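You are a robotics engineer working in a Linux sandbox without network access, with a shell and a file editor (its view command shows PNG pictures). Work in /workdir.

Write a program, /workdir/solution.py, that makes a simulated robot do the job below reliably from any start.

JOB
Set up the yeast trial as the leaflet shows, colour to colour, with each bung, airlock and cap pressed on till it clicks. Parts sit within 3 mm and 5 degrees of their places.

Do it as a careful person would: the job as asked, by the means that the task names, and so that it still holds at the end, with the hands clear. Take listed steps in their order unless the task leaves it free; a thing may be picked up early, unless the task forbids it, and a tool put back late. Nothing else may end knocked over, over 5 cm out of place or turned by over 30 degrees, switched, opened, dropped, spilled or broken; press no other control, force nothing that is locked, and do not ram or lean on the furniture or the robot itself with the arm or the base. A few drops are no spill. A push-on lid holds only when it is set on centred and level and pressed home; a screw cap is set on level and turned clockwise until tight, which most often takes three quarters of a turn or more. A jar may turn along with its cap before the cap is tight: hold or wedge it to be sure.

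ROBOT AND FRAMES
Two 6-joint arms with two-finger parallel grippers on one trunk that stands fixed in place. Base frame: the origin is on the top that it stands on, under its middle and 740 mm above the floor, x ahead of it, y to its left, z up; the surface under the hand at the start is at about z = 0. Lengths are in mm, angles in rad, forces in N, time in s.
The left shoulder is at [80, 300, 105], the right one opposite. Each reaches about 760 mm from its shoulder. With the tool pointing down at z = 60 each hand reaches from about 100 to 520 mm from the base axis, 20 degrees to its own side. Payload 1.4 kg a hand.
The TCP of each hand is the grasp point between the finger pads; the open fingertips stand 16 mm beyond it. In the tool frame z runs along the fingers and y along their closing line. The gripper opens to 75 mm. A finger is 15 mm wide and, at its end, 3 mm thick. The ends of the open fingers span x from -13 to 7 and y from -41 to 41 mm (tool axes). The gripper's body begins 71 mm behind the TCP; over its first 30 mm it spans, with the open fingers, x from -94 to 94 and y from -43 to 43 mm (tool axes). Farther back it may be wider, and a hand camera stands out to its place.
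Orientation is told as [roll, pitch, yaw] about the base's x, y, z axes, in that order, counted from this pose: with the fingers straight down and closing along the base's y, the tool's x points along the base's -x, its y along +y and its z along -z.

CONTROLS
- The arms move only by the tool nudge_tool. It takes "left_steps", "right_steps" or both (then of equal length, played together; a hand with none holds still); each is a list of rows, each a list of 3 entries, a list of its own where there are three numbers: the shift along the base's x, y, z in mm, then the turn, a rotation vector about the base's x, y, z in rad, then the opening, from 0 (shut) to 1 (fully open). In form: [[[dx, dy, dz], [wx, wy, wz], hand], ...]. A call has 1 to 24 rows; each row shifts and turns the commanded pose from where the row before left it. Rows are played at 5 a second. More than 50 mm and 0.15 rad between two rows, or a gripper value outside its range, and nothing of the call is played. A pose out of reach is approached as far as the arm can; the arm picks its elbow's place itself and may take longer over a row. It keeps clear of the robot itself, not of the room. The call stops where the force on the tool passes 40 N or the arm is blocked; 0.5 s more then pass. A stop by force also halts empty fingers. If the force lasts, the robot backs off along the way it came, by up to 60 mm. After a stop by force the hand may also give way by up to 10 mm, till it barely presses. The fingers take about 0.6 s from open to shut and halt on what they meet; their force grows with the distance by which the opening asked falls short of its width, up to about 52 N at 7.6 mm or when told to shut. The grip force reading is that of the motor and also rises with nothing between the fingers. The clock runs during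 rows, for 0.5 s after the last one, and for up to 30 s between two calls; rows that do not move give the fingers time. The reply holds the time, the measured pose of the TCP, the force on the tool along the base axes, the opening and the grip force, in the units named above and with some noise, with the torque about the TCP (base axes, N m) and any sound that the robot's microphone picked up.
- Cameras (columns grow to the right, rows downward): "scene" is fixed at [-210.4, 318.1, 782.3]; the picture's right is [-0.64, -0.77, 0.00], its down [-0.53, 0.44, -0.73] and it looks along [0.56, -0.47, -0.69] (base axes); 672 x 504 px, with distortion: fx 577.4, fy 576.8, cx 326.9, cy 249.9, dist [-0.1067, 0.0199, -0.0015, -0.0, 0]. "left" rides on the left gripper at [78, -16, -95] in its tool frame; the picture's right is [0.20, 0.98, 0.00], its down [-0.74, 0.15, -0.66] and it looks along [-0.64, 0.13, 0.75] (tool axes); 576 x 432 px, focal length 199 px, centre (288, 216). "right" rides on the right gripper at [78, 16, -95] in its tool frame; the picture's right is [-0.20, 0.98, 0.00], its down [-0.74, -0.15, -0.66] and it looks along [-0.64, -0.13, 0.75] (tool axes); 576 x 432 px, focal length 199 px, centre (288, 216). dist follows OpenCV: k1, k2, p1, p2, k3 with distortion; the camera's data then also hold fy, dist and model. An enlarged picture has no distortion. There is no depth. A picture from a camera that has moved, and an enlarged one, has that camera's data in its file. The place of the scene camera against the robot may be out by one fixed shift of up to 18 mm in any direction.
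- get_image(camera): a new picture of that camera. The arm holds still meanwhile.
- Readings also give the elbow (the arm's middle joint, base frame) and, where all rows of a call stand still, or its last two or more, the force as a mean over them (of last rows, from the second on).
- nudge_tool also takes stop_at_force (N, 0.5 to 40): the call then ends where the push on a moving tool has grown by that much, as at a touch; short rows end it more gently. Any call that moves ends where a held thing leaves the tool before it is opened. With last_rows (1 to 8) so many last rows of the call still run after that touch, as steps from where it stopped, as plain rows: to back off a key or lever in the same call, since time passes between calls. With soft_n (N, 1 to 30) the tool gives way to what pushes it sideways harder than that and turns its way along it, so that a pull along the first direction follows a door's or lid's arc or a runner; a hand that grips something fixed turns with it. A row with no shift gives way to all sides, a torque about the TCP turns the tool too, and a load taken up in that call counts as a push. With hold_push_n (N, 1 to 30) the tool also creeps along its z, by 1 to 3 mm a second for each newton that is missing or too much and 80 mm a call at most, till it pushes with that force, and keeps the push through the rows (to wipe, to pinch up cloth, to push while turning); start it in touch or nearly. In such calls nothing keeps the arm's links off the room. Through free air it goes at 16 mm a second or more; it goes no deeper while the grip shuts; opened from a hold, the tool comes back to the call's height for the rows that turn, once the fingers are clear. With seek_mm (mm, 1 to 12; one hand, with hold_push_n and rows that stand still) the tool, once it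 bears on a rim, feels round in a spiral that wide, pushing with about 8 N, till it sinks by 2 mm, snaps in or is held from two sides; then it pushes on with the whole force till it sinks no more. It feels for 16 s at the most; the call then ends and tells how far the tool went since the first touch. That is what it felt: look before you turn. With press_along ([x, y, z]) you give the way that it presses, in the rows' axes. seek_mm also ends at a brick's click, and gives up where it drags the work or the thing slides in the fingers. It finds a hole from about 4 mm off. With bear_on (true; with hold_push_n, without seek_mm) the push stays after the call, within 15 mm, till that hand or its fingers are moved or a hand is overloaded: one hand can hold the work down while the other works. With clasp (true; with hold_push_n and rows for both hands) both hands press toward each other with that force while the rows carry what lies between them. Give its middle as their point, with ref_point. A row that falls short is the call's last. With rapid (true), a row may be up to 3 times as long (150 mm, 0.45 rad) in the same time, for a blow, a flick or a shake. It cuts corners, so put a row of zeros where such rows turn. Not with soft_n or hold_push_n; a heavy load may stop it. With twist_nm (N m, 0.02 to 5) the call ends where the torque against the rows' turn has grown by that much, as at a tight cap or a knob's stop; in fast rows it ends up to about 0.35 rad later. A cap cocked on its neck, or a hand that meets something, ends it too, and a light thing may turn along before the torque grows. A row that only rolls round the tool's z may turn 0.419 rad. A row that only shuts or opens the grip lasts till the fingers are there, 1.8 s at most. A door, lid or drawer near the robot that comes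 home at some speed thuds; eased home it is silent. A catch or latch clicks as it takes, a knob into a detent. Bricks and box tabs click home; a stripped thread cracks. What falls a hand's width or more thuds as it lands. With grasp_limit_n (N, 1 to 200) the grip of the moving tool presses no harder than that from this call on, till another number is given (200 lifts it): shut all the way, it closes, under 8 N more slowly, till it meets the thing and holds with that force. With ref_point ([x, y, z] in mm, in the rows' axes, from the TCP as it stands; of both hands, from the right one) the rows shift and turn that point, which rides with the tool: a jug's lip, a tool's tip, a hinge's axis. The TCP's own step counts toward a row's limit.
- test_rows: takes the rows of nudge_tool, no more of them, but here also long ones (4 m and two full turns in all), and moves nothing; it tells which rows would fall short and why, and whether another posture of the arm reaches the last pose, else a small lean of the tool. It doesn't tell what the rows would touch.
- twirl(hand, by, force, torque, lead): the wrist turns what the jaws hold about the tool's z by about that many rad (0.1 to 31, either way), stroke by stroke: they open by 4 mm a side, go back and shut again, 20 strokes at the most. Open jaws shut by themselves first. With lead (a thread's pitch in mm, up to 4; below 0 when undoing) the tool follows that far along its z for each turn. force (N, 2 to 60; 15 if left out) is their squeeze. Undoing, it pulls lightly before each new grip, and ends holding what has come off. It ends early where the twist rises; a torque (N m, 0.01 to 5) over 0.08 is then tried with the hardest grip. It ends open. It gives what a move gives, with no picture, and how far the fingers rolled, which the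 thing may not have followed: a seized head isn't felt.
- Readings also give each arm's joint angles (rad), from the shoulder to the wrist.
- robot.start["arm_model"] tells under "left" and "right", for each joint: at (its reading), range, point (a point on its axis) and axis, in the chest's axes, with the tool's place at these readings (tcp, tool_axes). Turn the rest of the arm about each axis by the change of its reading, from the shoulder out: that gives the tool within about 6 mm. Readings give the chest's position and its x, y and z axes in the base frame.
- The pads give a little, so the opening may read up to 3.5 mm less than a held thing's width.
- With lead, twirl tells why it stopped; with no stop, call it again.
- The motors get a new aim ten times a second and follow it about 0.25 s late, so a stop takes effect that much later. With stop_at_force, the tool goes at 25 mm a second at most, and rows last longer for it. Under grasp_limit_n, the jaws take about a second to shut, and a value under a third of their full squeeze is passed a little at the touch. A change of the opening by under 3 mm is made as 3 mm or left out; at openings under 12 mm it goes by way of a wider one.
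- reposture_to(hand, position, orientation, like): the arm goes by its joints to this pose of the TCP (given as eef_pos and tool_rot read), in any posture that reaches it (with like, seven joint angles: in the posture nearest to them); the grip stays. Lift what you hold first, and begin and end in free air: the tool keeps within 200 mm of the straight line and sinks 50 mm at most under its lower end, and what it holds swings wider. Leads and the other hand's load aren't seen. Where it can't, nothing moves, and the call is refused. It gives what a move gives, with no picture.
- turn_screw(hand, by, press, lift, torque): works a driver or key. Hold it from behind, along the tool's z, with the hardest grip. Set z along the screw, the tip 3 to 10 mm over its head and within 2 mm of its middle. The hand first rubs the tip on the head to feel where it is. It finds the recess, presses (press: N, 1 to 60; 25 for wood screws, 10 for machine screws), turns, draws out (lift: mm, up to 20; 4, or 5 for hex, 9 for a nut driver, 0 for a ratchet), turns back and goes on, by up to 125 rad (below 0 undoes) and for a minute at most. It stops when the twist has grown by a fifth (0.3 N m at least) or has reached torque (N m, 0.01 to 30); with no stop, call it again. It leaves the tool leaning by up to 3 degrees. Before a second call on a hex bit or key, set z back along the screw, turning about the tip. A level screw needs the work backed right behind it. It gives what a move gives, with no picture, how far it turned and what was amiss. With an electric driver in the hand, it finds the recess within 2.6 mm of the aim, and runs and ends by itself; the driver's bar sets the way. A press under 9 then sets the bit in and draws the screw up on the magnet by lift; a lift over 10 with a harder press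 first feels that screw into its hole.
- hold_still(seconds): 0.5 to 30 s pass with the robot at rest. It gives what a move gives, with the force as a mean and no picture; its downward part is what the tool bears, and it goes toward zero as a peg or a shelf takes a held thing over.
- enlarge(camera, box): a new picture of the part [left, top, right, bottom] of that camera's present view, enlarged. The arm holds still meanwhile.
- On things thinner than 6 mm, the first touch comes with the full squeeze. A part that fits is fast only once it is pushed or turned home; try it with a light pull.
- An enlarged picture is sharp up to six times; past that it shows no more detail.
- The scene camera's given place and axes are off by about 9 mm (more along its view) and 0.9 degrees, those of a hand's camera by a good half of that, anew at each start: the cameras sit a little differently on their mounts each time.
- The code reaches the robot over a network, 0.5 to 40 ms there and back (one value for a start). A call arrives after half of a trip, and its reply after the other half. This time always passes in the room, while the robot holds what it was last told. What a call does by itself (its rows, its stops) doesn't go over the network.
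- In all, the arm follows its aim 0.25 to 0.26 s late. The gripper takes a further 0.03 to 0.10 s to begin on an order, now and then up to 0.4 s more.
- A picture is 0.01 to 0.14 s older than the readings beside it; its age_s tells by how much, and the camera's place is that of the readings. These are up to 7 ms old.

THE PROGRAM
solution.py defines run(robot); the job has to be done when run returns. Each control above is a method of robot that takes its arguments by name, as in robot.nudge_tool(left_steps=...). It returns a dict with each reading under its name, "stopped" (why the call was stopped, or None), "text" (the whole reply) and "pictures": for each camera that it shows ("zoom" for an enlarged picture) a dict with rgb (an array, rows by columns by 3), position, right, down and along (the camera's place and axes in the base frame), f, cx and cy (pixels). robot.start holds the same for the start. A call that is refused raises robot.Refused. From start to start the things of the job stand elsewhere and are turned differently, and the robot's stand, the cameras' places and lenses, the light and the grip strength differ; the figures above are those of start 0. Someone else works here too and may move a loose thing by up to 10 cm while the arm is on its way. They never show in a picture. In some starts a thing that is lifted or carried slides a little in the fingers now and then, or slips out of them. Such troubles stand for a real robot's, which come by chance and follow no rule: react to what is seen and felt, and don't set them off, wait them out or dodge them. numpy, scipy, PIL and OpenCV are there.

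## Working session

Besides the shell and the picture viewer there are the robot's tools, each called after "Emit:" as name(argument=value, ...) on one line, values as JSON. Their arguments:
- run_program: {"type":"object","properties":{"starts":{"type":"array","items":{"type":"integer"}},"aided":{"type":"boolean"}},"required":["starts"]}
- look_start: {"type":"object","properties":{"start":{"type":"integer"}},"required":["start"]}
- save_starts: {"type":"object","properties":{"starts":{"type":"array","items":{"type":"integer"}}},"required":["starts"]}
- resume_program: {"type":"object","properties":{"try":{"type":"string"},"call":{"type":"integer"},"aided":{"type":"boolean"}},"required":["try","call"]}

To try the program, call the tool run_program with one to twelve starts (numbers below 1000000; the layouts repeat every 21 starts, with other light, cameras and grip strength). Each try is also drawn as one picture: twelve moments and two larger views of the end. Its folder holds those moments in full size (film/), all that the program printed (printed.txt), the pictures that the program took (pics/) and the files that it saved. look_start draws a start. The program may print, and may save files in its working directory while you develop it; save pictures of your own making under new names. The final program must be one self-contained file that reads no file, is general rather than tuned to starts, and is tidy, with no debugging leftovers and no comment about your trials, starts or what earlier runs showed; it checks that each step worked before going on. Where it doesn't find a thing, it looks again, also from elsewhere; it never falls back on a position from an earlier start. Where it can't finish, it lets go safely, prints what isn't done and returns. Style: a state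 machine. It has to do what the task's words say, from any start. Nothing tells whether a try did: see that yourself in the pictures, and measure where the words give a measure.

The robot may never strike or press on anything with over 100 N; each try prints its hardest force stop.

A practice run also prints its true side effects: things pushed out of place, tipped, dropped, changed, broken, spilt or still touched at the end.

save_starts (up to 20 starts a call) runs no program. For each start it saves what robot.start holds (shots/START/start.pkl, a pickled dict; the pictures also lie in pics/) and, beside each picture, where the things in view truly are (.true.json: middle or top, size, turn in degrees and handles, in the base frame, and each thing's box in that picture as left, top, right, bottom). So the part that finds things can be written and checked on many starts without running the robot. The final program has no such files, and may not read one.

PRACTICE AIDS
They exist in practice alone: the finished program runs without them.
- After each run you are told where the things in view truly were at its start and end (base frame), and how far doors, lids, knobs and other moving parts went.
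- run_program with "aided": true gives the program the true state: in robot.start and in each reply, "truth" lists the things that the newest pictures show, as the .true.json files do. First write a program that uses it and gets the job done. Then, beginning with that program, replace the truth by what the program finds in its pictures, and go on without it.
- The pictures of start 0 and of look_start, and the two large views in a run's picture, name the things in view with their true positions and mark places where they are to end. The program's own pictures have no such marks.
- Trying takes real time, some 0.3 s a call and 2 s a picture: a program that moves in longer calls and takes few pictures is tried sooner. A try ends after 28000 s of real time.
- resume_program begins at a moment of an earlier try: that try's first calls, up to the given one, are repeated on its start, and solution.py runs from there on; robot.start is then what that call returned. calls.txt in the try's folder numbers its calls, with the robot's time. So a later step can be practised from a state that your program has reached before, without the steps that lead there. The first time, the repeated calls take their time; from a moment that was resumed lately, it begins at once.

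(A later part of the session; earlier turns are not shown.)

Emit:
run_program(starts=[6302,6304,6305,6306,6308,6310,6312,6316,6300,6311,6313,6318], aided=false)

```text
start 6302: the program ran to its end; ended at 976 s after 810 calls; force stops 0; side effects: none; picture: runs/052_start6302/film.png
truly, at the start (base frame, mm): red trial bottle middle [456.0, -10.0, 64.0], turned -45.0 degrees; yellow trial bottle middle [250.0, -185.0, 64.0], turned 119.0 degrees; blue trial bottle middle [214.0, -46.0, 64.0], turned 63.0 degrees; red bung middle [326.0, 342.0, 14.0], turned -154.0 degrees; red airlock middle [196.0, -400.0, 17.0], turned -99.0 degrees; red dust cap middle [574.0, -419.0, 8.0], turned 177.0 degrees; yellow bung middle [151.0, 36.0, 14.0], turned 180.0 degrees; yellow airlock middle [517.0, -249.0, 17.0], turned -86.0 degrees; yellow dust cap middle [341.0, -312.0, 8.0], turned 80.0 degrees; blue bung middle [456.0, 152.0, 14.0], turned -135.0 degrees; blue airlock middle [489.0, -135.0, 17.0], turned 29.0 degrees; blue dust cap middle [317.0, -436.0, 8.0], turned 72.0 degrees; airlock stand middle [450.0, -390.0, 14.0], turned -90.0 degrees; leaflet middle [676.0, -121.0, 133.0], turned -90.0 degrees
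truly, at the end (base frame, mm): red trial bottle middle [371.0, -3.0, 72.0], turned -14.0 degrees; yellow trial bottle middle [369.0, -99.0, 72.0], turned 82.0 degrees; blue trial bottle middle [372.0, -195.0, 72.0], turned -45.0 degrees; red airlock middle [371.0, -4.0, 170.0], turned -170.0 degrees; red dust cap middle [371.0, -4.0, 211.0], turned -128.0 degrees; yellow bung middle [369.0, -99.0, 136.0], turned 82.0 degrees; yellow airlock middle [369.0, -99.0, 170.0], turned 171.0 degrees; yellow dust cap middle [368.0, -99.0, 211.0], turned 42.0 degrees; blue bung middle [371.0, -195.0, 136.0], turned 135.0 degrees; blue airlock middle [371.0, -196.0, 170.0], turned 164.0 degrees; blue dust cap middle [371.0, -196.0, 211.0], turned 48.0 degrees
The yeast trial is set up.

start 6304: the program ran to its end; ended at 1207 s after 1069 calls; force stops 0; side effects: none; picture: runs/052_start6304/film.png
truly, at the start (base frame, mm): red trial bottle middle [473.0, 71.0, 64.0], turned 106.0 degrees; yellow trial bottle middle [254.0, -142.0, 64.0], turned -173.0 degrees; blue trial bottle middle [587.0, 127.0, 64.0], turned 90.0 degrees; red bung middle [280.0, 86.0, 14.0], turned -132.0 degrees; red airlock middle [358.0, -511.0, 17.0], turned -36.0 degrees; yellow bung middle [260.0, -303.0, 14.0], turned -50.0 degrees; yellow airlock middle [264.0, -406.0, 17.0], turned -106.0 degrees; yellow dust cap middle [380.0, -407.0, 8.0], turned -58.0 degrees; blue bung middle [507.0, -153.0, 14.0], turned 39.0 degrees; blue airlock middle [482.0, -318.0, 17.0], turned -34.0 degrees; blue dust cap middle [218.0, -608.0, 8.0], turned 121.0 degrees; airlock stand middle [450.0, -490.0, 14.0], turned -90.0 degrees; leaflet middle [674.0, -200.0, 133.0],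 turned -90.0 degrees
truly, at the end (base frame, mm): red trial bottle middle [369.0, -104.0, 72.0], turned -58.0 degrees; yellow trial bottle middle [371.0, -199.0, 72.0], turned 66.0 degrees; blue trial bottle middle [371.0, -294.0, 72.0], turned -87.0 degrees; red bung middle [369.0, -104.0, 136.0], turned -58.0 degrees; red airlock middle [369.0, -104.0, 170.0], turned 155.0 degrees; red dust cap middle [369.0, -104.0, 211.0], turned 93.0 degrees; yellow bung middle [371.0, -199.0, 136.0], turned 156.0 degrees; yellow airlock middle [371.0, -199.0, 170.0], turned 162.0 degrees; yellow dust cap middle [371.0, -199.0, 211.0], turned 7.0 degrees; blue bung middle [371.0, -294.0, 136.0], turned 93.0 degrees; blue airlock middle [371.0, -294.0, 170.0], turned -129.0 degrees; blue dust cap middle [371.0, -294.0, 211.0], turned -121.0 degrees; airlock stand middle [450.0, -490.0, 14.0], turned -90.0 degrees
APPROACH: the red bung is not where it was
The yeast trial is set up.

start 6305: the program ran to its end; ended at 941 s after 784 calls; force stops 0; side effects: none; picture: runs/052_start6305/film.png
truly, at the start (base frame, mm): red trial bottle middle [242.0, 81.0, 64.0], turned -156.0 degrees; yellow trial bottle middle [276.0, -174.0, 64.0], turned -104.0 degrees; blue trial bottle middle [494.0, -267.0, 64.0], turned 122.0 degrees; red bung middle [506.0, -44.0, 14.0], turned -30.0 degrees; red airlock middle [382.0, -431.0, 17.0], turned -131.0 degrees; red dust cap middle [306.0, -539.0, 8.0], turned -110.0 degrees; yellow bung middle [532.0, 193.0, 14.0], turned 109.0 degrees; yellow airlock middle [266.0, -626.0, 17.0], turned 3.0 degrees; yellow dust cap middle [543.0, -469.0, 8.0], turned 6.0 degrees; blue bung middle [414.0, 66.0, 14.0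], turned 160.0 degrees; blue airlock middle [239.0, -410.0, 17.0], turned 16.0 degrees; blue dust cap middle [194.0, -213.0, 8.0], turned -83.0 degrees; airlock stand middle [450.0, -490.0, 14.0], turned -90.0 degrees
truly, at the end (base frame, mm): red trial bottle middle [370.0, -105.0, 72.0], turned 120.0 degrees; yellow trial bottle middle [372.0, -199.0, 72.0], turned -136.0 degrees; blue trial bottle middle [371.0, -294.0, 72.0], turned 68.0 degrees; red bung middle [370.0, -105.0, 136.0], turned -60.0 degrees; red airlock middle [370.0, -105.0, 170.0], turned 171.0 degrees; red dust cap middle [369.0, -105.0, 211.0], turned -97.0 degrees; yellow bung middle [372.0, -199.0, 136.0], turned -46.0 degrees; yellow airlock middle [372.0, -199.0, 170.0], turned -129.0 degrees; yellow dust cap middle [371.0, -199.0, 211.0], turned 12.0 degrees; blue bung middle [371.0, -294.0, 136.0], turned -22.0 degrees; blue airlock middle [371.0, -294.0, 170.0], turned -144.0 degrees; blue dust cap middle [371.0, -294.0, 211.0], turned -67.0 degrees; airlock stand middle [450.0, -490.0, 14.0], turned -90.0 degrees
The yeast trial is set up.

start 6306: the program ran to its end; ended at 895 s after 755 calls; force stops 0; side effects: none; picture: runs/052_start6306/film.png
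truly, at the start (base frame, mm): red trial bottle middle [380.0, 233.0, 64.0], turned -47.0 degrees; yellow trial bottle middle [489.0, -40.0, 64.0], turned 38.0 degrees; blue trial bottle middle [285.0, -210.0, 64.0], turned -128.0 degrees; red bung middle [293.0, 156.0, 14.0], turned -103.0 degrees; red airlock middle [472.0, -157.0, 17.0], turned -73.0 degrees; red dust cap middle [443.0, -360.0, 8.0], turned -112.0 degrees; yellow bung middle [268.0, 53.0, 14.0], turned -156.0 degrees; yellow airlock middle [476.0, -230.0, 17.0], turned 132.0 degrees; yellow dust cap middle [509.0, -306.0, 8.0], turned -106.0 degrees; blue bung middle [168.0, 24.0, 14.0], turned 111.0 degrees; blue airlock middle [349.0, -634.0, 17.0], turned -65.0 degrees; blue dust cap middle [300.0, -445.0, 8.0], turned -63.0 degrees; airlock stand middle [450.0, -490.0, 14.0], turned -90.0 degrees; leaflet middle [666.0, -93.0, 133.0], turned -85.0 degrees
truly, at the end (base frame, mm): red trial bottle middle [371.0, -106.0, 72.0], turned -95.0 degrees; yellow trial bottle middle [371.0, -199.0, 72.0], turned 25.0 degrees; blue trial bottle middle [371.0, -296.0, 72.0], turned 170.0 degrees; red bung middle [371.0, -106.0, 136.0], turned 175.0 degrees; red airlock middle [371.0, -105.0, 170.0], turned 156.0 degrees; red dust cap middle [371.0, -105.0, 211.0], turned -12.0 degrees; yellow bung middle [371.0, -199.0, 136.0], turned 115.0 degrees; yellow airlock middle [371.0, -199.0, 170.0], turned 157.0 degrees; yellow dust cap middle [371.0, -199.0, 211.0], turned -125.0 degrees; blue bung middle [371.0, -296.0, 136.0], turned -10.0 degrees; blue airlock middle [371.0, -297.0, 170.0], turned -128.0 degrees; blue dust cap middle [371.0, -297.0, 211.0], turned 10.0 degrees
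The yeast trial is set up.

start 6308: the program ran to its end; ended at 1268 s after 987 calls; force stops 0; side effects: none; picture: runs/052_start6308/film.png
truly, at the start (base frame, mm): red trial bottle middle [164.0, 26.0, 64.0], turned -115.0 degrees; yellow trial bottle middle [-3.0, 165.0, 64.0], turned -108.0 degrees; blue trial bottle middle [357.0, -39.0, 64.0], turned 169.0 degrees; red bung middle [80.0, -75.0, 14.0], turned -41.0 degrees; red airlock middle [498.0, 200.0, 17.0], turned 139.0 degrees; red dust cap middle [755.0, 243.0, 8.0], turned -24.0 degrees; yellow bung middle [250.0, -140.0, 14.0], turned 160.0 degrees; yellow airlock middle [716.0, -58.0, 17.0], turned 124.0 degrees; yellow dust cap middle [473.0, -41.0, 8.0], turned -65.0 degrees; blue bung middle [333.0, 226.0, 14.0], turned 130.0 degrees; blue airlock middle [415.0, -131.0, 17.0], turned -22.0 degrees; blue dust cap middle [572.0, -34.0, 8.0], turned -148.0 degrees; leaflet middle [403.0, 374.0, 133.0], turned 1.0 degrees; airlock stand middle [690.0, 150.0, 14.0], turned 0.0 degrees
truly, at the end (base frame, mm): red trial bottle middle [306.0, 69.0, 72.0], turned -171.0 degrees; yellow trial bottle middle [401.0, 71.0, 72.0], turned -37.0 degrees; blue trial bottle middle [496.0, 71.0, 72.0], turned 124.0 degrees; red bung middle [306.0, 69.0, 136.0], turned -171.0 degrees; red airlock middle [306.0, 70.0, 170.0], turned 165.0 degrees; red dust cap middle [306.0, 70.0, 211.0], turned 4.0 degrees; yellow bung middle [401.0, 71.0, 136.0], turned 143.0 degrees; yellow airlock middle [401.0, 71.0, 170.0], turned -72.0 degrees; yellow dust cap middle [400.0, 71.0, 211.0], turned -77.0 degrees; blue bung middle [496.0, 71.0, 136.0], turned 34.0 degrees; blue airlock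 middle [496.0, 71.0, 170.0], turned 93.0 degrees; blue dust cap middle [496.0, 71.0, 211.0], turned 161.0 degrees; leaflet middle [403.0, 374.0, 133.0], turned 1.0 degrees
CARRY: the yellow airlock cannot be put there the way it is held
LIFT: the blue bottle did not come away
The yeast trial is set up.

start 6310: the program ran to its end; ended at 923 s after 789 calls; force stops 1, the hardest at 44 N; side effects: none; picture: runs/052_start6310/film.png
truly, at the start (base frame, mm): red trial bottle middle [491.0, -70.0, 64.0], turned -23.0 degrees; yellow trial bottle middle [407.0, 65.0, 64.0], turned 142.0 degrees; blue trial bottle middle [209.0, -161.0, 64.0], turned -105.0 degrees; red bung middle [363.0, 197.0, 14.0], turned 11.0 degrees; red airlock middle [302.0, -344.0, 17.0], turned 115.0 degrees; red dust cap middle [309.0, -559.0, 8.0], turned 111.0 degrees; yellow bung middle [511.0, -150.0, 14.0], turned 45.0 degrees; yellow airlock middle [397.0, -663.0, 17.0], turned 85.0 degrees; yellow dust cap middle [201.0, -243.0, 8.0], turned 40.0 degrees; blue bung middle [484.0, 60.0, 14.0], turned 14.0 degrees; blue airlock middle [536.0, -469.0, 17.0], turned -107.0 degrees; blue dust cap middle [165.0, -376.0, 8.0], turned 36.0 degrees; airlock stand middle [450.0, -490.0, 14.0], turned -90.0 degrees
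truly, at the end (base frame, mm): red trial bottle middle [369.0, -104.0, 72.0], turned -68.0 degrees; yellow trial bottle middle [369.0, -198.0, 72.0], turned 42.0 degrees; red airlock middle [369.0, -104.0, 170.0], turned 172.0 degrees; red dust cap middle [369.0, -104.0, 211.0], turned 154.0 degrees; yellow bung middle [369.0, -198.0, 136.0], turned -48.0 degrees; blue bung middle [371.0, -295.0, 136.0], turned -174.0 degrees; blue airlock middle [371.0, -295.0, 170.0], turned 154.0 degrees; blue dust cap middle [371.0, -295.0, 211.0], turned 158.0 degrees
The yeast trial is set up.

start 6312: the program ran to its end; ended at 885 s after 751 calls; force stops 0; side effects: none; picture: runs/052_start6312/film.png
truly, at the start (base frame, mm): red trial bottle middle [331.0, 31.0, 64.0], turned -38.0 degrees; yellow trial bottle middle [480.0, -86.0, 64.0], turned 168.0 degrees; blue trial bottle middle [304.0, 136.0, 64.0], turned -135.0 degrees; red bung middle [254.0, -40.0, 14.0], turned 5.0 degrees; red airlock middle [343.0, -649.0, 17.0], turned 17.0 degrees; red dust cap middle [471.0, -287.0, 8.0], turned -90.0 degrees; yellow bung middle [251.0, -356.0, 14.0], turned 16.0 degrees; yellow airlock middle [365.0, -438.0, 17.0], turned 46.0 degrees; yellow dust cap middle [532.0, -444.0, 8.0], turned -54.0 degrees; blue bung middle [190.0, 57.0, 14.0], turned 60.0 degrees; blue airlock middle [173.0, -524.0, 17.0], turned -59.0 degrees; blue dust cap middle [460.0, -348.0, 8.0], turned -10.0 degrees; airlock stand middle [450.0, -490.0, 14.0], turned -90.0 degrees; leaflet middle [650.0, -168.0, 133.0], turned -91.0 degrees
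truly, at the end (base frame, mm): red trial bottle middle [369.0, -104.0, 72.0], turned -85.0 degrees; yellow trial bottle middle [372.0, -199.0, 72.0], turned 129.0 degrees; blue trial bottle middle [371.0, -293.0, 72.0], turned 135.0 degrees; red bung middle [369.0, -104.0, 136.0], turned 5.0 degrees; red airlock middle [369.0, -104.0, 170.0], turned -179.0 degrees; red dust cap middle [369.0, -104.0, 211.0], turned -151.0 degrees; yellow bung middle [372.0, -199.0, 136.0], turned -51.0 degrees; yellow airlock middle [372.0, -199.0, 170.0], turned -112.0 degrees; yellow dust cap middle [371.0, -199.0, 211.0], turned -20.0 degrees; blue airlock middle [371.0, -293.0, 170.0], turned -120.0 degrees; blue dust cap middle [372.0, -293.0, 211.0], turned -23.0 degrees
APPROACH: the red bung is not where it was
The yeast trial is set up.

start 6316: the program ran to its end; ended at 845 s after 718 calls; force stops 0; side effects: none; picture: runs/052_start6316/film.png
truly, at the start (base frame, mm): red trial bottle middle [342.0, 35.0, 64.0], turned 129.0 degrees; yellow trial bottle middle [495.0, -104.0, 64.0], turned -126.0 degrees; blue trial bottle middle [399.0, 141.0, 64.0], turned -30.0 degrees; red bung middle [231.0, -128.0, 14.0], turned -173.0 degrees; red airlock middle [511.0, -320.0, 17.0], turned 72.0 degrees; red dust cap middle [317.0, -533.0, 8.0], turned 109.0 degrees; yellow bung middle [214.0, 76.0, 14.0], turned -39.0 degrees; yellow airlock middle [487.0, -196.0, 17.0], turned -9.0 degrees; yellow dust cap middle [590.0, -504.0, 8.0], turned 94.0 degrees; blue bung middle [531.0, 21.0, 14.0], turned -149.0 degrees; blue airlock middle [531.0, -478.0, 17.0], turned 88.0 degrees; blue dust cap middle [302.0, -207.0, 8.0], turned 63.0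 degrees; airlock stand middle [450.0, -490.0, 14.0], turned -90.0 degrees; leaflet middle [674.0, -200.0, 133.0], turned -90.0 degrees
truly, at the end (base frame, mm): red trial bottle middle [370.0, -104.0, 72.0], turned 92.0 degrees; yellow trial bottle middle [370.0, -201.0, 72.0], turned 134.0 degrees; red bung middle [370.0, -104.0, 136.0], turned 92.0 degrees; red airlock middle [370.0, -104.0, 170.0], turned 173.0 degrees; red dust cap middle [370.0, -104.0, 211.0], turned -132.0 degrees; yellow bung middle [370.0, -201.0, 136.0], turned -136.0 degrees; yellow airlock middle [370.0, -200.0, 170.0], turned 143.0 degrees; yellow dust cap middle [370.0, -200.0, 211.0], turned 163.0 degrees; blue airlock middle [369.0, -294.0, 170.0], turned 135.0 degrees; blue dust cap middle [369.0, -294.0, 211.0], turned 87.0 degrees; airlock stand middle [450.0, -490.0, 14.0], turned -90.0 degrees
The yeast trial is set up.

start 6300: the program ran to its end; ended at 1014 s after 854 calls; force stops 0; side effects: none; picture: runs/052_start6300/film.png
truly, at the start (base frame, mm): red trial bottle middle [459.0, -103.0, 64.0], turned -155.0 degrees; yellow trial bottle middle [185.0, -106.0, 64.0], turned 137.0 degrees; blue trial bottle middle [488.0, 103.0, 64.0], turned 128.0 degrees; red bung middle [247.0, 100.0, 14.0], turned 168.0 degrees; red airlock middle [212.0, -272.0, 17.0], turned -2.0 degrees; red dust cap middle [480.0, -287.0, 8.0], turned -167.0 degrees; yellow bung middle [656.0, 113.0, 14.0], turned -74.0 degrees; yellow airlock middle [251.0, -398.0, 17.0], turned -98.0 degrees; yellow dust cap middle [516.0, -564.0, 8.0], turned 90.0 degrees; blue bung middle [485.0, 15.0, 14.0], turned -36.0 degrees; blue airlock middle [125.0, -527.0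, 17.0], turned -154.0 degrees; blue dust cap middle [141.0, -388.0, 8.0], turned 52.0 degrees; airlock stand middle [450.0, -490.0, 14.0], turned -90.0 degrees; leaflet middle [657.0, -184.0, 133.0], turned -84.0 degrees
truly, at the end (base frame, mm): red trial bottle middle [370.0, -104.0, 72.0], turned -146.0 degrees; yellow trial bottle middle [371.0, -199.0, 72.0], turned 55.0 degrees; blue trial bottle middle [371.0, -294.0, 72.0], turned 56.0 degrees; red bung middle [370.0, -104.0, 136.0], turned 124.0 degrees; red airlock middle [370.0, -104.0, 170.0], turned 178.0 degrees; red dust cap middle [370.0, -104.0, 211.0], turned 174.0 degrees; yellow bung middle [371.0, -199.0, 136.0], turned -125.0 degrees; yellow airlock middle [371.0, -199.0, 170.0], turned 163.0 degrees; yellow dust cap middle [371.0, -200.0, 211.0], turned 126.0 degrees; blue bung middle [371.0, -294.0, 136.0], turned -124.0 degrees; blue airlock middle [371.0, -294.0, 170.0], turned 136.0 degrees; blue dust cap middle [371.0, -294.0, 211.0], turned -102.0 degrees; airlock stand middle [450.0, -490.0, 14.0], turned -90.0 degrees
CARRY: the right arm was stopped on its way
The yeast trial is set up.

start 6311: the program ran to its end; ended at 1227 s after 984 calls; force stops 0; side effects: none; picture: runs/052_start6311/film.png
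truly, at the start (base frame, mm): red trial bottle middle [411.0, 103.0, 64.0], turned -49.0 degrees; yellow trial bottle middle [214.0, -253.0, 64.0], turned -119.0 degrees; blue trial bottle middle [276.0, 204.0, 64.0], turned 60.0 degrees; red bung middle [136.0, 6.0, 14.0], turned -28.0 degrees; red airlock middle [491.0, -28.0, 17.0], turned 167.0 degrees; red dust cap middle [285.0, -198.0, 8.0], turned 100.0 degrees; yellow bung middle [388.0, -290.0, 14.0], turned -139.0 degrees; yellow airlock middle [563.0, -135.0, 17.0], turned 111.0 degrees; yellow dust cap middle [607.0, -67.0, 8.0], turned -158.0 degrees; blue bung middle [194.0, 138.0, 14.0], turned 139.0 degrees; blue airlock middle [757.0, -342.0, 17.0], turned -155.0 degrees; blue dust cap middle [605.0, -311.0, 8.0], turned 84.0 degrees; airlock stand middle [665.0, -240.0, 14.0], turned -45.0 degrees; leaflet middle [618.0, 123.0, 133.0], turned -45.0 degrees
truly, at the end (base frame, mm): red trial bottle middle [337.0, -24.0, 72.0], turned -114.0 degrees; yellow trial bottle middle [402.0, -92.0, 72.0], turned 165.0 degrees; blue trial bottle middle [472.0, -159.0, 72.0], turned -37.0 degrees; red bung middle [337.0, -24.0, 136.0], turned -114.0 degrees; red airlock middle [337.0, -24.0, 170.0], turned 140.0 degrees; red dust cap middle [337.0, -25.0, 211.0], turned 121.0 degrees; yellow bung middle [402.0, -92.0, 136.0], turned 165.0 degrees; yellow airlock middle [402.0, -92.0, 170.0], turned -121.0 degrees; yellow dust cap middle [402.0, -92.0, 211.0], turned -154.0 degrees; blue bung middle [472.0, -159.0, 136.0], turned 53.0 degrees; blue airlock middle [472.0, -159.0, 170.0], turned -139.0 degrees; blue dust cap middle [472.0, -159.0, 211.0], turned 91.0 degrees
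APPROACH: the yellow bung is not where it was
The yeast trial is set up.

start 6313: the program ran to its end; ended at 988 s after 803 calls; force stops 0; side effects: none; picture: runs/052_start6313/film.png
truly, at the start (base frame, mm): red trial bottle middle [274.0, 360.0, 64.0], turned 97.0 degrees; yellow trial bottle middle [60.0, 112.0, 64.0], turned -94.0 degrees; blue trial bottle middle [366.0, 48.0, 64.0], turned 70.0 degrees; red bung middle [192.0, -11.0, 14.0], turned -117.0 degrees; red airlock middle [738.0, -345.0, 17.0], turned 165.0 degrees; red dust cap middle [615.0, -350.0, 8.0], turned -160.0 degrees; yellow bung middle [331.0, -168.0, 14.0], turned 4.0 degrees; yellow airlock middle [453.0, -354.0, 17.0], turned 179.0 degrees; yellow dust cap middle [389.0, -283.0, 8.0], turned -166.0 degrees; blue bung middle [376.0, 253.0, 14.0], turned -95.0 degrees; blue airlock middle [493.0, -54.0, 17.0], turned 131.0 degrees; blue dust cap middle [258.0, -263.0, 8.0], turned 22.0 degrees; airlock stand middle [665.0, -240.0, 14.0], turned -45.0 degrees; leaflet middle [650.0, 28.0, 133.0], turned -53.0 degrees
truly, at the end (base frame, mm): red trial bottle middle [336.0, -24.0, 72.0], turned 13.0 degrees; yellow trial bottle middle [403.0, -90.0, 72.0], turned -160.0 degrees; blue trial bottle middle [470.0, -159.0, 72.0], turned 77.0 degrees; red bung middle [336.0, -24.0, 136.0], turned -167.0 degrees; red airlock middle [336.0, -23.0, 170.0], turned 144.0 degrees; red dust cap middle [337.0, -23.0, 211.0], turned -128.0 degrees; yellow bung middle [403.0, -90.0, 136.0], turned 20.0 degrees; yellow airlock middle [403.0, -90.0, 170.0], turned -111.0 degrees; yellow dust cap middle [403.0, -90.0, 211.0], turned -98.0 degrees; blue bung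 middle [469.0, -159.0, 136.0], turned 167.0 degrees; blue airlock middle [469.0, -159.0, 170.0], turned -80.0 degrees; blue dust cap middle [469.0, -159.0, 211.0], turned 98.0 degrees
The yeast trial is set up.

start 6318: the program ran to its end; ended at 2908 s after 2122 calls; force stops 0; side effects: none; picture: runs/052_start6318/film.png
truly, at the start (base frame, mm): red trial bottle middle [127.0, -14.0, 64.0], turned -71.0 degrees; yellow trial bottle middle [476.0, -152.0, 64.0], turned 176.0 degrees; blue trial bottle middle [143.0, -203.0, 64.0], turned 121.0 degrees; red bung middle [213.0, 74.0, 14.0], turned 80.0 degrees; red airlock middle [345.0, -417.0, 17.0], turned -128.0 degrees; red dust cap middle [156.0, -597.0, 8.0], turned -176.0 degrees; yellow bung middle [226.0, -192.0, 14.0], turned 17.0 degrees; yellow airlock middle [375.0, -283.0, 40.0], turned 16.0 degrees; yellow dust cap middle [238.0, -600.0, 8.0], turned 96.0 degrees; blue bung middle [594.0, -4.0, 14.0], turned 172.0 degrees; blue airlock middle [401.0, -637.0, 17.0], turned -16.0 degrees; blue dust cap middle [258.0, -342.0, 8.0], turned -62.0 degrees; leaflet middle [623.0, -280.0, 133.0], turned -90.0 degrees; airlock stand middle [450.0, -490.0, 14.0], turned -90.0 degrees
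truly, at the end (base frame, mm): red trial bottle middle [370.0, -103.0, 72.0], turned -103.0 degrees; yellow trial bottle middle [371.0, -199.0, 72.0], turned 97.0 degrees; blue trial bottle middle [258.0, -372.0, 27.0], turned 23.0 degrees; red bung middle [370.0, -103.0, 136.0], turned -13.0 degrees; red airlock middle [370.0, -103.0, 170.0], turned 166.0 degrees; red dust cap middle [370.0, -103.0, 211.0], turned -136.0 degrees; yellow bung middle [371.0, -199.0, 136.0], turned 7.0 degrees; yellow airlock middle [370.0, -294.0, 35.0], turned -38.0 degrees; blue airlock middle [401.0, -637.0, 17.0], turned -16.0 degrees; blue dust cap middle [215.0, -402.0, 8.0], turned -71.0 degrees
APPROACH: the yellow airlock is not where it was
LINE_UP: the blue bottle cannot be lined up
LINE_UP: the blue bottle cannot be lined up
LINE_UP: the blue bottle lies askew in the hand
APPROACH: the blue bottle is not where it was
LINE_UP: the blue bottle cannot be lined up
GRIP: the fingers missed the blue bottle
Not in place: blue bottle, blue bung, yellow airlock, blue airlock, yellow cap, blue cap
```

View /workdir/runs/052_start6318/film.png

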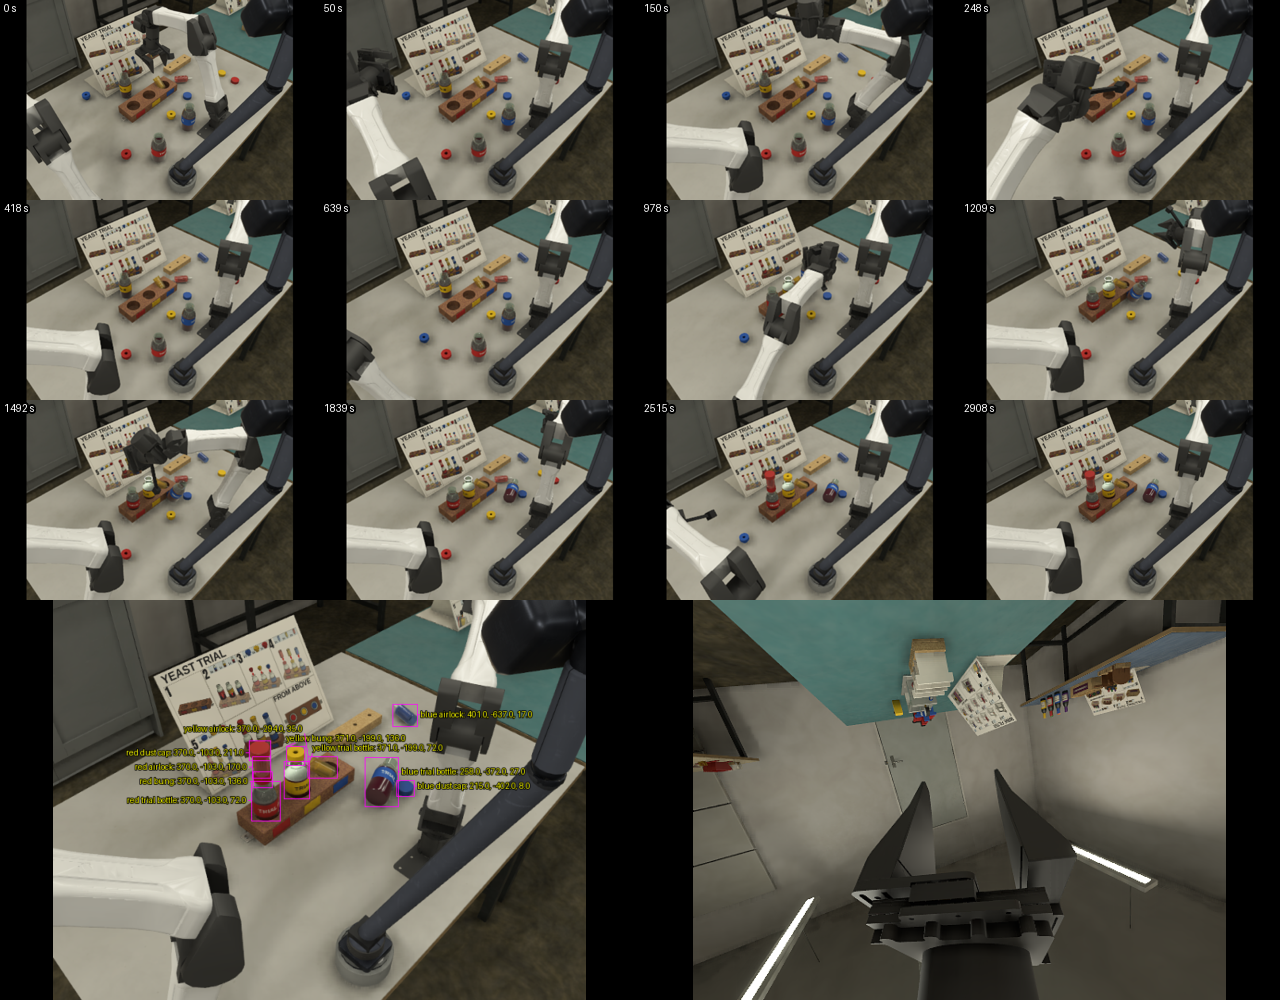

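```bash
cd /workdir && ls runs/052_start6318/pics | grep zoom.png | cut -d_ -f1 | sort -n | head -60 | tr '\n' ' '; ./zm 052_start6318 175-470 144
```

```text
269 272 279 282 290 300 635 638 644 647 654 664 669 672 682 686 693 703 712 715 725 731 750 751 756 803 806 812 818 826 833 836 848 853 877 878 1117 1120 1132 1137 1152 1153 1156 1157 1162 1163 1171 1177 1327 1330 1338 1343 1366 1367 1493 1496 1617 1620 1626 1629 
```

View /workdir/tmp/mo.png

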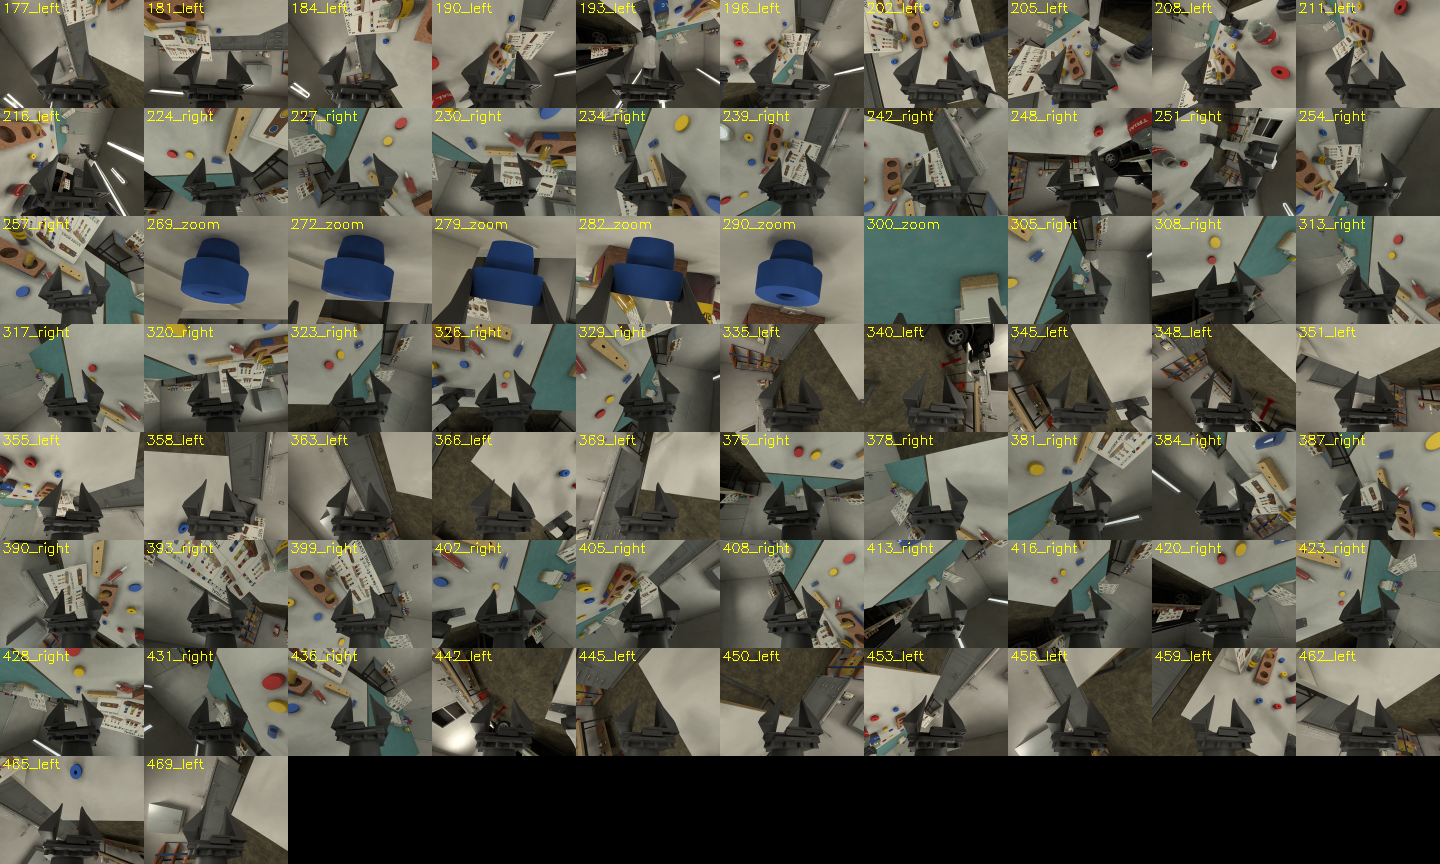

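Emit:
save_starts(starts=[6318])

```text
shots/6318: start.pkl, pics/000_scene.true.json, pics/000_right.true.json, pics/000_left.true.json
```

```bash
cd /workdir && cat m/f_find.py m/i_survey.py
```

```text
# ---------------------------------------------------------------- finding things

ON_TABLE = np.array([30, 30, 2, 0, 0, 0.5])
ANYHOW = np.array([30, 30, 30, 0.5, 0.5, 0.5])
SEARCH = (16, 12, 8, 5, 3, 1.5, 1)
REACH = 800.0


def table_grid(step):
    x, y = np.meshgrid(np.arange(-80, 860, step), np.arange(-800, 600, step))
    return np.stack([x, y, 0 * x], -1).astype(float)


def in_reach(points):
    return np.hypot(points[..., 0] - 60, np.abs(points[..., 1]) - 300) < REACH


def find_leaflet(points):
    """The leaflet, as the leaning plane that holds the most features."""
    points = points[in_reach(points) & (points[:, 2] > 15) & (points[:, 2] < CEILING)]
    best = (0, None, None)
    for yaw in np.arange(-120, 120, 0.5) * DEG:
        face = turn(2, yaw) @ turn(1, LEAFLET_LEAN - np.pi / 2)
        local = points @ face[:3, :3]
        alike = np.abs(local[:, 2] - local[:, 2:]) < 3
        if alike.size and alike.sum(1).max() > best[0]:
            best = (alike.sum(1).max(), face, local[alike[alike.sum(1).argmax()]])
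    count, face, local = best
    if count < 15:
        return None
    along = np.sort(local[:, 1])
    ends = np.searchsorted(along, along + LEAFLET_PRINT)
    first = np.argmax(ends - np.arange(count))
    low, high = along[[first + 1, ends[first] - 2]]
    depth = np.median(local[:, 2])
    centre = ((CEILING / 2 - 9 - face[2, 2] * depth) / face[2, 0], (low + high) / 2, depth)
    log('leaflet', count, round(high - low))  # DEV
    return Thing('leaflet', 'white', face @ shift(centre))


def best_views(thing, views, count):
    """The views in which most of a thing's colour shows where the thing is thought to be."""
    worth = np.zeros(len(views))
    for k, view in enumerate(views):
        if view.shows(thing.middle[None], past_hand=False)[0]:
            points, normals = outline(thing, thing.pose, view)
            pixels, depth = view.project(points)
            if len(points):
                inside = pixels - normals * 5 * view.focal / depth.mean()
                coloured = view.shows(points) * sample(view.tinted(thing.colour), inside[None])[0]
                worth[k] = coloured.mean() ** 2 * cv2.contourArea(pixels.astype(np.float32)) ** 0.4
    return [views[k] for k in np.argsort(-worth)[:count] if worth[k] > 0.08 * worth.max()]


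def find_block(kind, tint, views, taken=()):
    """The rack or the stand, as the place where the views agree that its top face lies."""
    _, high, long, wide, _ = SHAPES[kind].solids[0]
    grid = table_grid(5) + high * UP
    votes, voters = np.zeros((2,) + grid.shape[:2])
    for view in views:
        seen = view.shows(grid.reshape(-1, 3)).reshape(votes.shape) & in_reach(grid)
        votes += seen * sample(view.tinted(tint), view.project(grid)[0])
        voters += seen
    agreed = (votes / (voters + 0.5)) ** 2
    for thing in taken:
        local = np.abs(apply(inverse(thing.pose), grid))
        agreed[(local[..., :2] < np.add(thing.shape.solids[0][2:4], 8)).all(-1)] = 0
    best, around = (0.0, None), np.indices((81, 81))[::-1].transpose(1, 2, 0) * 5.0 - 200
    for yaw in np.arange(0, 180, 3) * DEG:
        beyond = (np.abs(around @ turn(2, yaw)[:2, :2]) - (long, wide)).max(-1)
        score = cv2.filter2D(agreed, -1, ((beyond < 0) * 2.0 - (beyond < 15)) / (beyond < 0).sum())
        if score.max() > best[0]:
            best = (score.max(), shift(*grid.reshape(-1, 3)[score.argmax(), :2], 0) @ turn(2, yaw))
    if best[0] < 0.12:
        return None
    thing = Thing(kind, tint, best[1])
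    thing.pose, score = fit(thing, best_views(thing, views, 10), ON_TABLE, SEARCH[2:])
    log(kind, round(best[0], 2), round(score, 2))  # DEV
    return thing


def label_points(rack, side):
    """Points of the three labels, if they are on this long side of the rack."""
    face = side * rack.shape.solids[0][3]
    return apply(rack.pose, np.array([[(place + x, face, 21) for x in (-14, -7, 0, 7, 14)]
                                      for place in WELLS]))


def find_wells(rack, views, things):
    """The pose of a bottle in each well, in the rack's frame, by the colour of the well's label."""
    solids = TRUNK + [each for thing in things if thing is not rack for each in thing.solids()]
    readings = []
    for side in (-1, 1):
        votes = np.zeros((3, 3))
        for (k, label), view in itertools.product(enumerate(label_points(rack, side)), views):
            if side * unit(view.eye - label[2]) @ rack.pose[:3, 1] > 0.2:
                sight = np.linspace(label, view.eye, 40, axis=1)
                seen = view.shows(label) & (gaps(sight, 0, solids) > 3)
                pixels = view.project(label)[0][None]
                votes[k] += [(seen * sample(view.tinted(colour), pixels)).mean()
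                             for colour in COLOURS]
        log('labels', side, votes.round(1).tolist())  # DEV
        readings += [(votes[range(3), order].sum(), order)
                     for order in itertools.permutations(range(3))]
    *_, (rival, _), (best, order) = sorted(readings)
    if best < 1.3 * rival + 1.5:
        return None
    return {COLOURS[colour]: shift(place, 0, WELL_FLOOR) for place, colour in zip(WELLS, order)}


def coloured_spots(views, colour):
    """Places where blobs of a colour, of about the size of a part, meet in several views."""
    blobs = []
    for k, view in enumerate(views):
        mask = cv2.morphologyEx(view.tinted(colour), cv2.MORPH_CLOSE, np.ones((3, 3)))
        _, _, stats, centres = cv2.connectedComponentsWithStats(mask)
        for area, ray in zip(stats[1:, 4], view.rays(centres[1:] + 0.5)):
            if area > 20 and ray[2] < 0.1:
                span = np.sqrt(area * (ray @ view.pose[:3, 2]) ** 3) / view.focal
                blobs.append((k, span, *view.eye, *ray))
    if len(blobs) < 2:
        return []
    source, spans, eyes, rays = np.split(np.array(blobs), [1, 2, 5], axis=1)
    pairs = np.argwhere((source < source.T) & (rays @ rays.T < np.cos(6 * DEG)))
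    if not len(pairs):
        return []
    points = triangulate(np.arange(pairs.size) // 2, eyes[pairs.ravel()], rays[pairs.ravel()])
    points = points[in_reach(points) & (points[:, 2] > -12) & (points[:, 2] < 240)]
    depth = points @ rays.T - (eyes * rays).sum(1)
    miss = np.sqrt(np.maximum(cdist(points, eyes) ** 2 - depth**2, 0))
    size = depth * spans.T
    support = np.maximum(1 - (miss / 14) ** 2, 0) * (size > 19) * (size < 62)
    spots = []
    while len(points) and len(spots) < 14 and support.sum(1).max() > 1.2:
        best = support.sum(1).argmax()
        spots.append(points[best])
        support[:, support[best] > 0] = 0
        support[length(points - points[best]) < 28] = 0
    return spots


def resting_height(shape, pose):
    """How high the lowest point of a round part lies."""
    return min(pose[2, 3] + z * pose[2, 2] - solid[4] * np.sin(lean(pose))
               for solid in shape.solids for z in solid[:2])


def guesses(kind, spot, usual):
    """Poses in which a part may be at a spot, each with how far it may be off."""
    shape = SHAPES[kind]
    leans = (90 * (kind == 'airlock'),) if usual else (0, 45, 90, 135, 180)
    for angle in leans:
        for yaw in range(0, 360, 30) if angle % 180 else (0,):
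            attitude = turn(2, yaw * DEG) @ turn(1, angle * DEG)
            pose = shift(spot) @ attitude @ shift(0, 0, -shape.middle)
            height = resting_height(shape, pose)
            if usual and abs(height) < 12 + 0.3 * shape.height:
                yield shift(0, 0, -height) @ pose, ON_TABLE
            elif not usual and height > -18:
                yield pose, ANYHOW


def stem_contrast(pose, views):
    """How much the place of an airlock's white stem stands out from what is beside it."""
    total = 0.0
    for view in views:
        stem = apply(pose, np.linspace((0, 0, 4), (0, 0, 17), 6))
        aside = 8 * unit(np.cross(pose[:3, 2], view.eye - stem[0]))
        probes = np.array([stem + aside * k for k in (-1, -0.25, 0.25, 1)])
        if view.shows(probes.reshape(-1, 3)).all():
            grey = sample(view.rgb, view.project(probes)[0]).min(-1).mean(1)
            contrast = (grey[1:3].max() - grey[[0, 3]].mean()) / (grey.mean() + 10)
            total += np.clip(contrast, -0.1, 0.25)
    return total / max(len(views), 1)


def liquid_contrast(pose, views):
    """How much darker a bottle is below its label than above it."""
    probes = apply(pose, np.linspace((0, 0, 12), (0, 0, 108), 17))
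    greys = [sample(view.rgb, view.project(probes)[0][None]).mean(-1)[0]
             for view in views if view.shows(probes).all()]
    return sum(0.1 * (grey[-4:].mean() - grey[:4].mean()) / (grey.mean() + 10)
               for grey in greys) / max(len(views), 1)


def identify(kind, colour, spot, views, usual):
    """The best fit of a kind of part at a spot: its score and the part."""
    tried, near = [], None
    for pose, spread in guesses(kind, spot, usual):
        part = Thing(kind, colour, pose)
        near = best_views(part, views, 4) if near is None else near
        part.pose, score = fit(part, near, spread, SEARCH[:5])
        tried.append((score, len(tried), part, spread))
    fits = [(0.0, None)]
    for _, _, rough, spread in sorted(tried, reverse=True)[:2]:
        near = best_views(rough, views, 5)
        for part in (rough, rough.flipped()) if lean(rough.pose) > 45 * DEG else (rough,):
            part.pose, score = fit(part, near, spread)
            if end_contrast := {'airlock': stem_contrast, 'bottle': liquid_contrast}.get(kind):
                score += end_contrast(part.pose, near)
            height = resting_height(part.shape, part.pose)
            score -= 0.03 * max(0, -height - 3, usual * height - 3)
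            fits.append((score * (len(near) > 1), part))
    return max(fits, key=lambda each: each[0])


def find_parts(views, colour, kinds, known, usual):
    """The likeliest parts of a colour, one of each kind at most, apart from the known things.

    usual tells whether to seek them as they usually stand on the table, or in any pose.
    Gives pairs of how sure a part is, and the part.
    """
    def worth(choice):
        crowded = any(gaps(a.middle[None, None], 0, b.solids())[0] < 8
                      for (_, a), (_, b) in itertools.permutations(filter(None, choice), 2))
        return -1 if crowded else sum(sureness for sureness, _ in filter(None, choice))

    solids = TRUNK + [each for thing in known for each in thing.solids()
                      if thing.colour == colour or thing.kind not in KINDS]
    spots = [spot for spot in coloured_spots(views, colour)
             if gaps(spot[None, None], 0, solids)[0] > 6]
    least, options = 0.45 if usual else 0.55, []
    for kind in kinds:
        fits = [identify(kind, colour, spot, views, usual) for spot in spots]
        options.append([None] + [(score - least, part) for score, part in fits if score > least])
    log(colour, usual, [(part.kind, *part.middle.round().tolist(), round(float(score + least), 2)) for each in options for score, part in each[1:]])  # DEV
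    return list(filter(None, max(itertools.product(*options), key=worth)))

# ---------------------------------------------------------------- the survey

class Survey:
    """Calibrates the arms and fills the world with what stands on the table."""

    def __init__(self, rig):
        self.rig, self.arms, self.world = rig, rig.arms, rig.world
        self.views = []

    def run(self):
        """Looks from above the tallest thing till all is found, then closer."""
        world = self.world
        for arm in self.arms:
            self.rig.sweep(arm, [np.r_[arm.angles[0], arm.rest[1:]]])
        table = table_grid(50).reshape(-1, 3)
        for count in (12, 7, 7):
            self.tour(table[table[:, 1] < 500], count, 300)
            if len(world.things) == 3 + len(KINDS) * len(COLOURS):
                break
        if not {'cork rack', 'white leaflet'} <= set(world.things):
            raise Trouble('the rack or the leaflet is not to be seen')
        world.doubt = world.missing_height()
        self.tour(np.array([thing.middle for thing in world.things.values()
                            if thing.kind != 'leaflet']), 10, 200)
        world.wells = self.read_labels()

    def read_labels(self):
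        """Reads the rack's labels; where they are not clear, it looks at its sides from nearer."""
        rack, things = self.world.things['cork rack'], self.world.things.values()
        front = np.sign(-rack.middle @ rack.pose[:3, 1])
        for side in (front, -front) * 3:
            if wells := find_wells(rack, self.views, things):
                return wells
            labels = label_points(rack, side)[:, 2]
            for arm in self.arms:
                self.views += self.rig.tour(arm, labels, 3, 200, side * rack.pose[:3, 1])
        raise Trouble("the rack's labels cannot be read")

    def tour(self, targets, count, distance):
        """Each arm looks at the targets on its side from several postures."""
        for arm in sorted(self.arms, key=lambda arm: self.rig.parked(arm)):
            own = targets[(length(targets - arm.foot[:3, 3]) < REACH)
                          & (targets[:, 1] * arm.side > -260)]
            self.views += self.rig.tour(arm, own, count, distance)
        self.find(self.calibrate())

    def calibrate(self):
        for arm in self.arms:
            own = [view for view in self.views if view.arm is arm]
            arm.white = table_white(own)
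            arm.mount = moved(arm.mount, np.median(
                [difference(arm.mount, inverse(view.reading) @ view.reported) for view in own], 0))
        for view in self.views:
            view.place()
        return calibrate(self.arms, self.views)

    def find(self, points):
        """Finds the things anew, after a calibration."""
        leaflet, rack = find_leaflet(points), find_block('rack', 'cork', self.views)
        stand = rack and find_block('stand', 'wood', self.views, [rack])
        found = [thing for thing in (leaflet, rack, stand) if thing]
        for usual, colour in itertools.product((True, False), COLOURS):
            have = [thing.kind for thing in found if thing.colour == colour]
            if kinds := [kind for kind in KINDS if kind not in have]:
                found += [part for _, part in find_parts(self.views, colour, kinds, found, usual)]
        self.world.things = {str(thing): thing for thing in found}
        self.level(found)

    def level(self, things):
        """Makes the plane that the things stand on z = 0."""
        standing = [thing for thing in things if thing.kind not in ('leaflet', 'airlock')
                    and lean(thing.pose) < 2 * DEG]
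        feet = np.array([fit(thing, best_views(thing, self.views, 8), ON_TABLE * (1, 1, 5, 1, 1, 1))
                         [0][:3, 3] for thing in standing]).reshape(-1, 3)
        terms, weights = np.c_[feet[:, 1], -feet[:, 0], np.ones(len(feet))], np.ones(len(feet))
        for _ in range(10):
            plane = np.linalg.solve(terms.T * weights @ terms + np.diag([1e4, 1e4, 0.01]),
                                    terms.T * weights @ -feet[:, 2])
            weights = 1 / (1 + (terms @ plane + feet[:, 2]) ** 2)
        log('level', plane * [57, 57, 1], (terms @ plane + feet[:, 2]).round(1))  # DEV
        correction = motion([0, 0, plane[2], plane[0], plane[1], 0])
        for arm in self.arms:
            arm.level = correction @ arm.level
        for view in self.views:
            view.place()
        for thing in things:
            foot = thing.pose[:3, 3]
            thing.pose = shift(apply(correction, foot)[0] - foot) @ thing.pose
```

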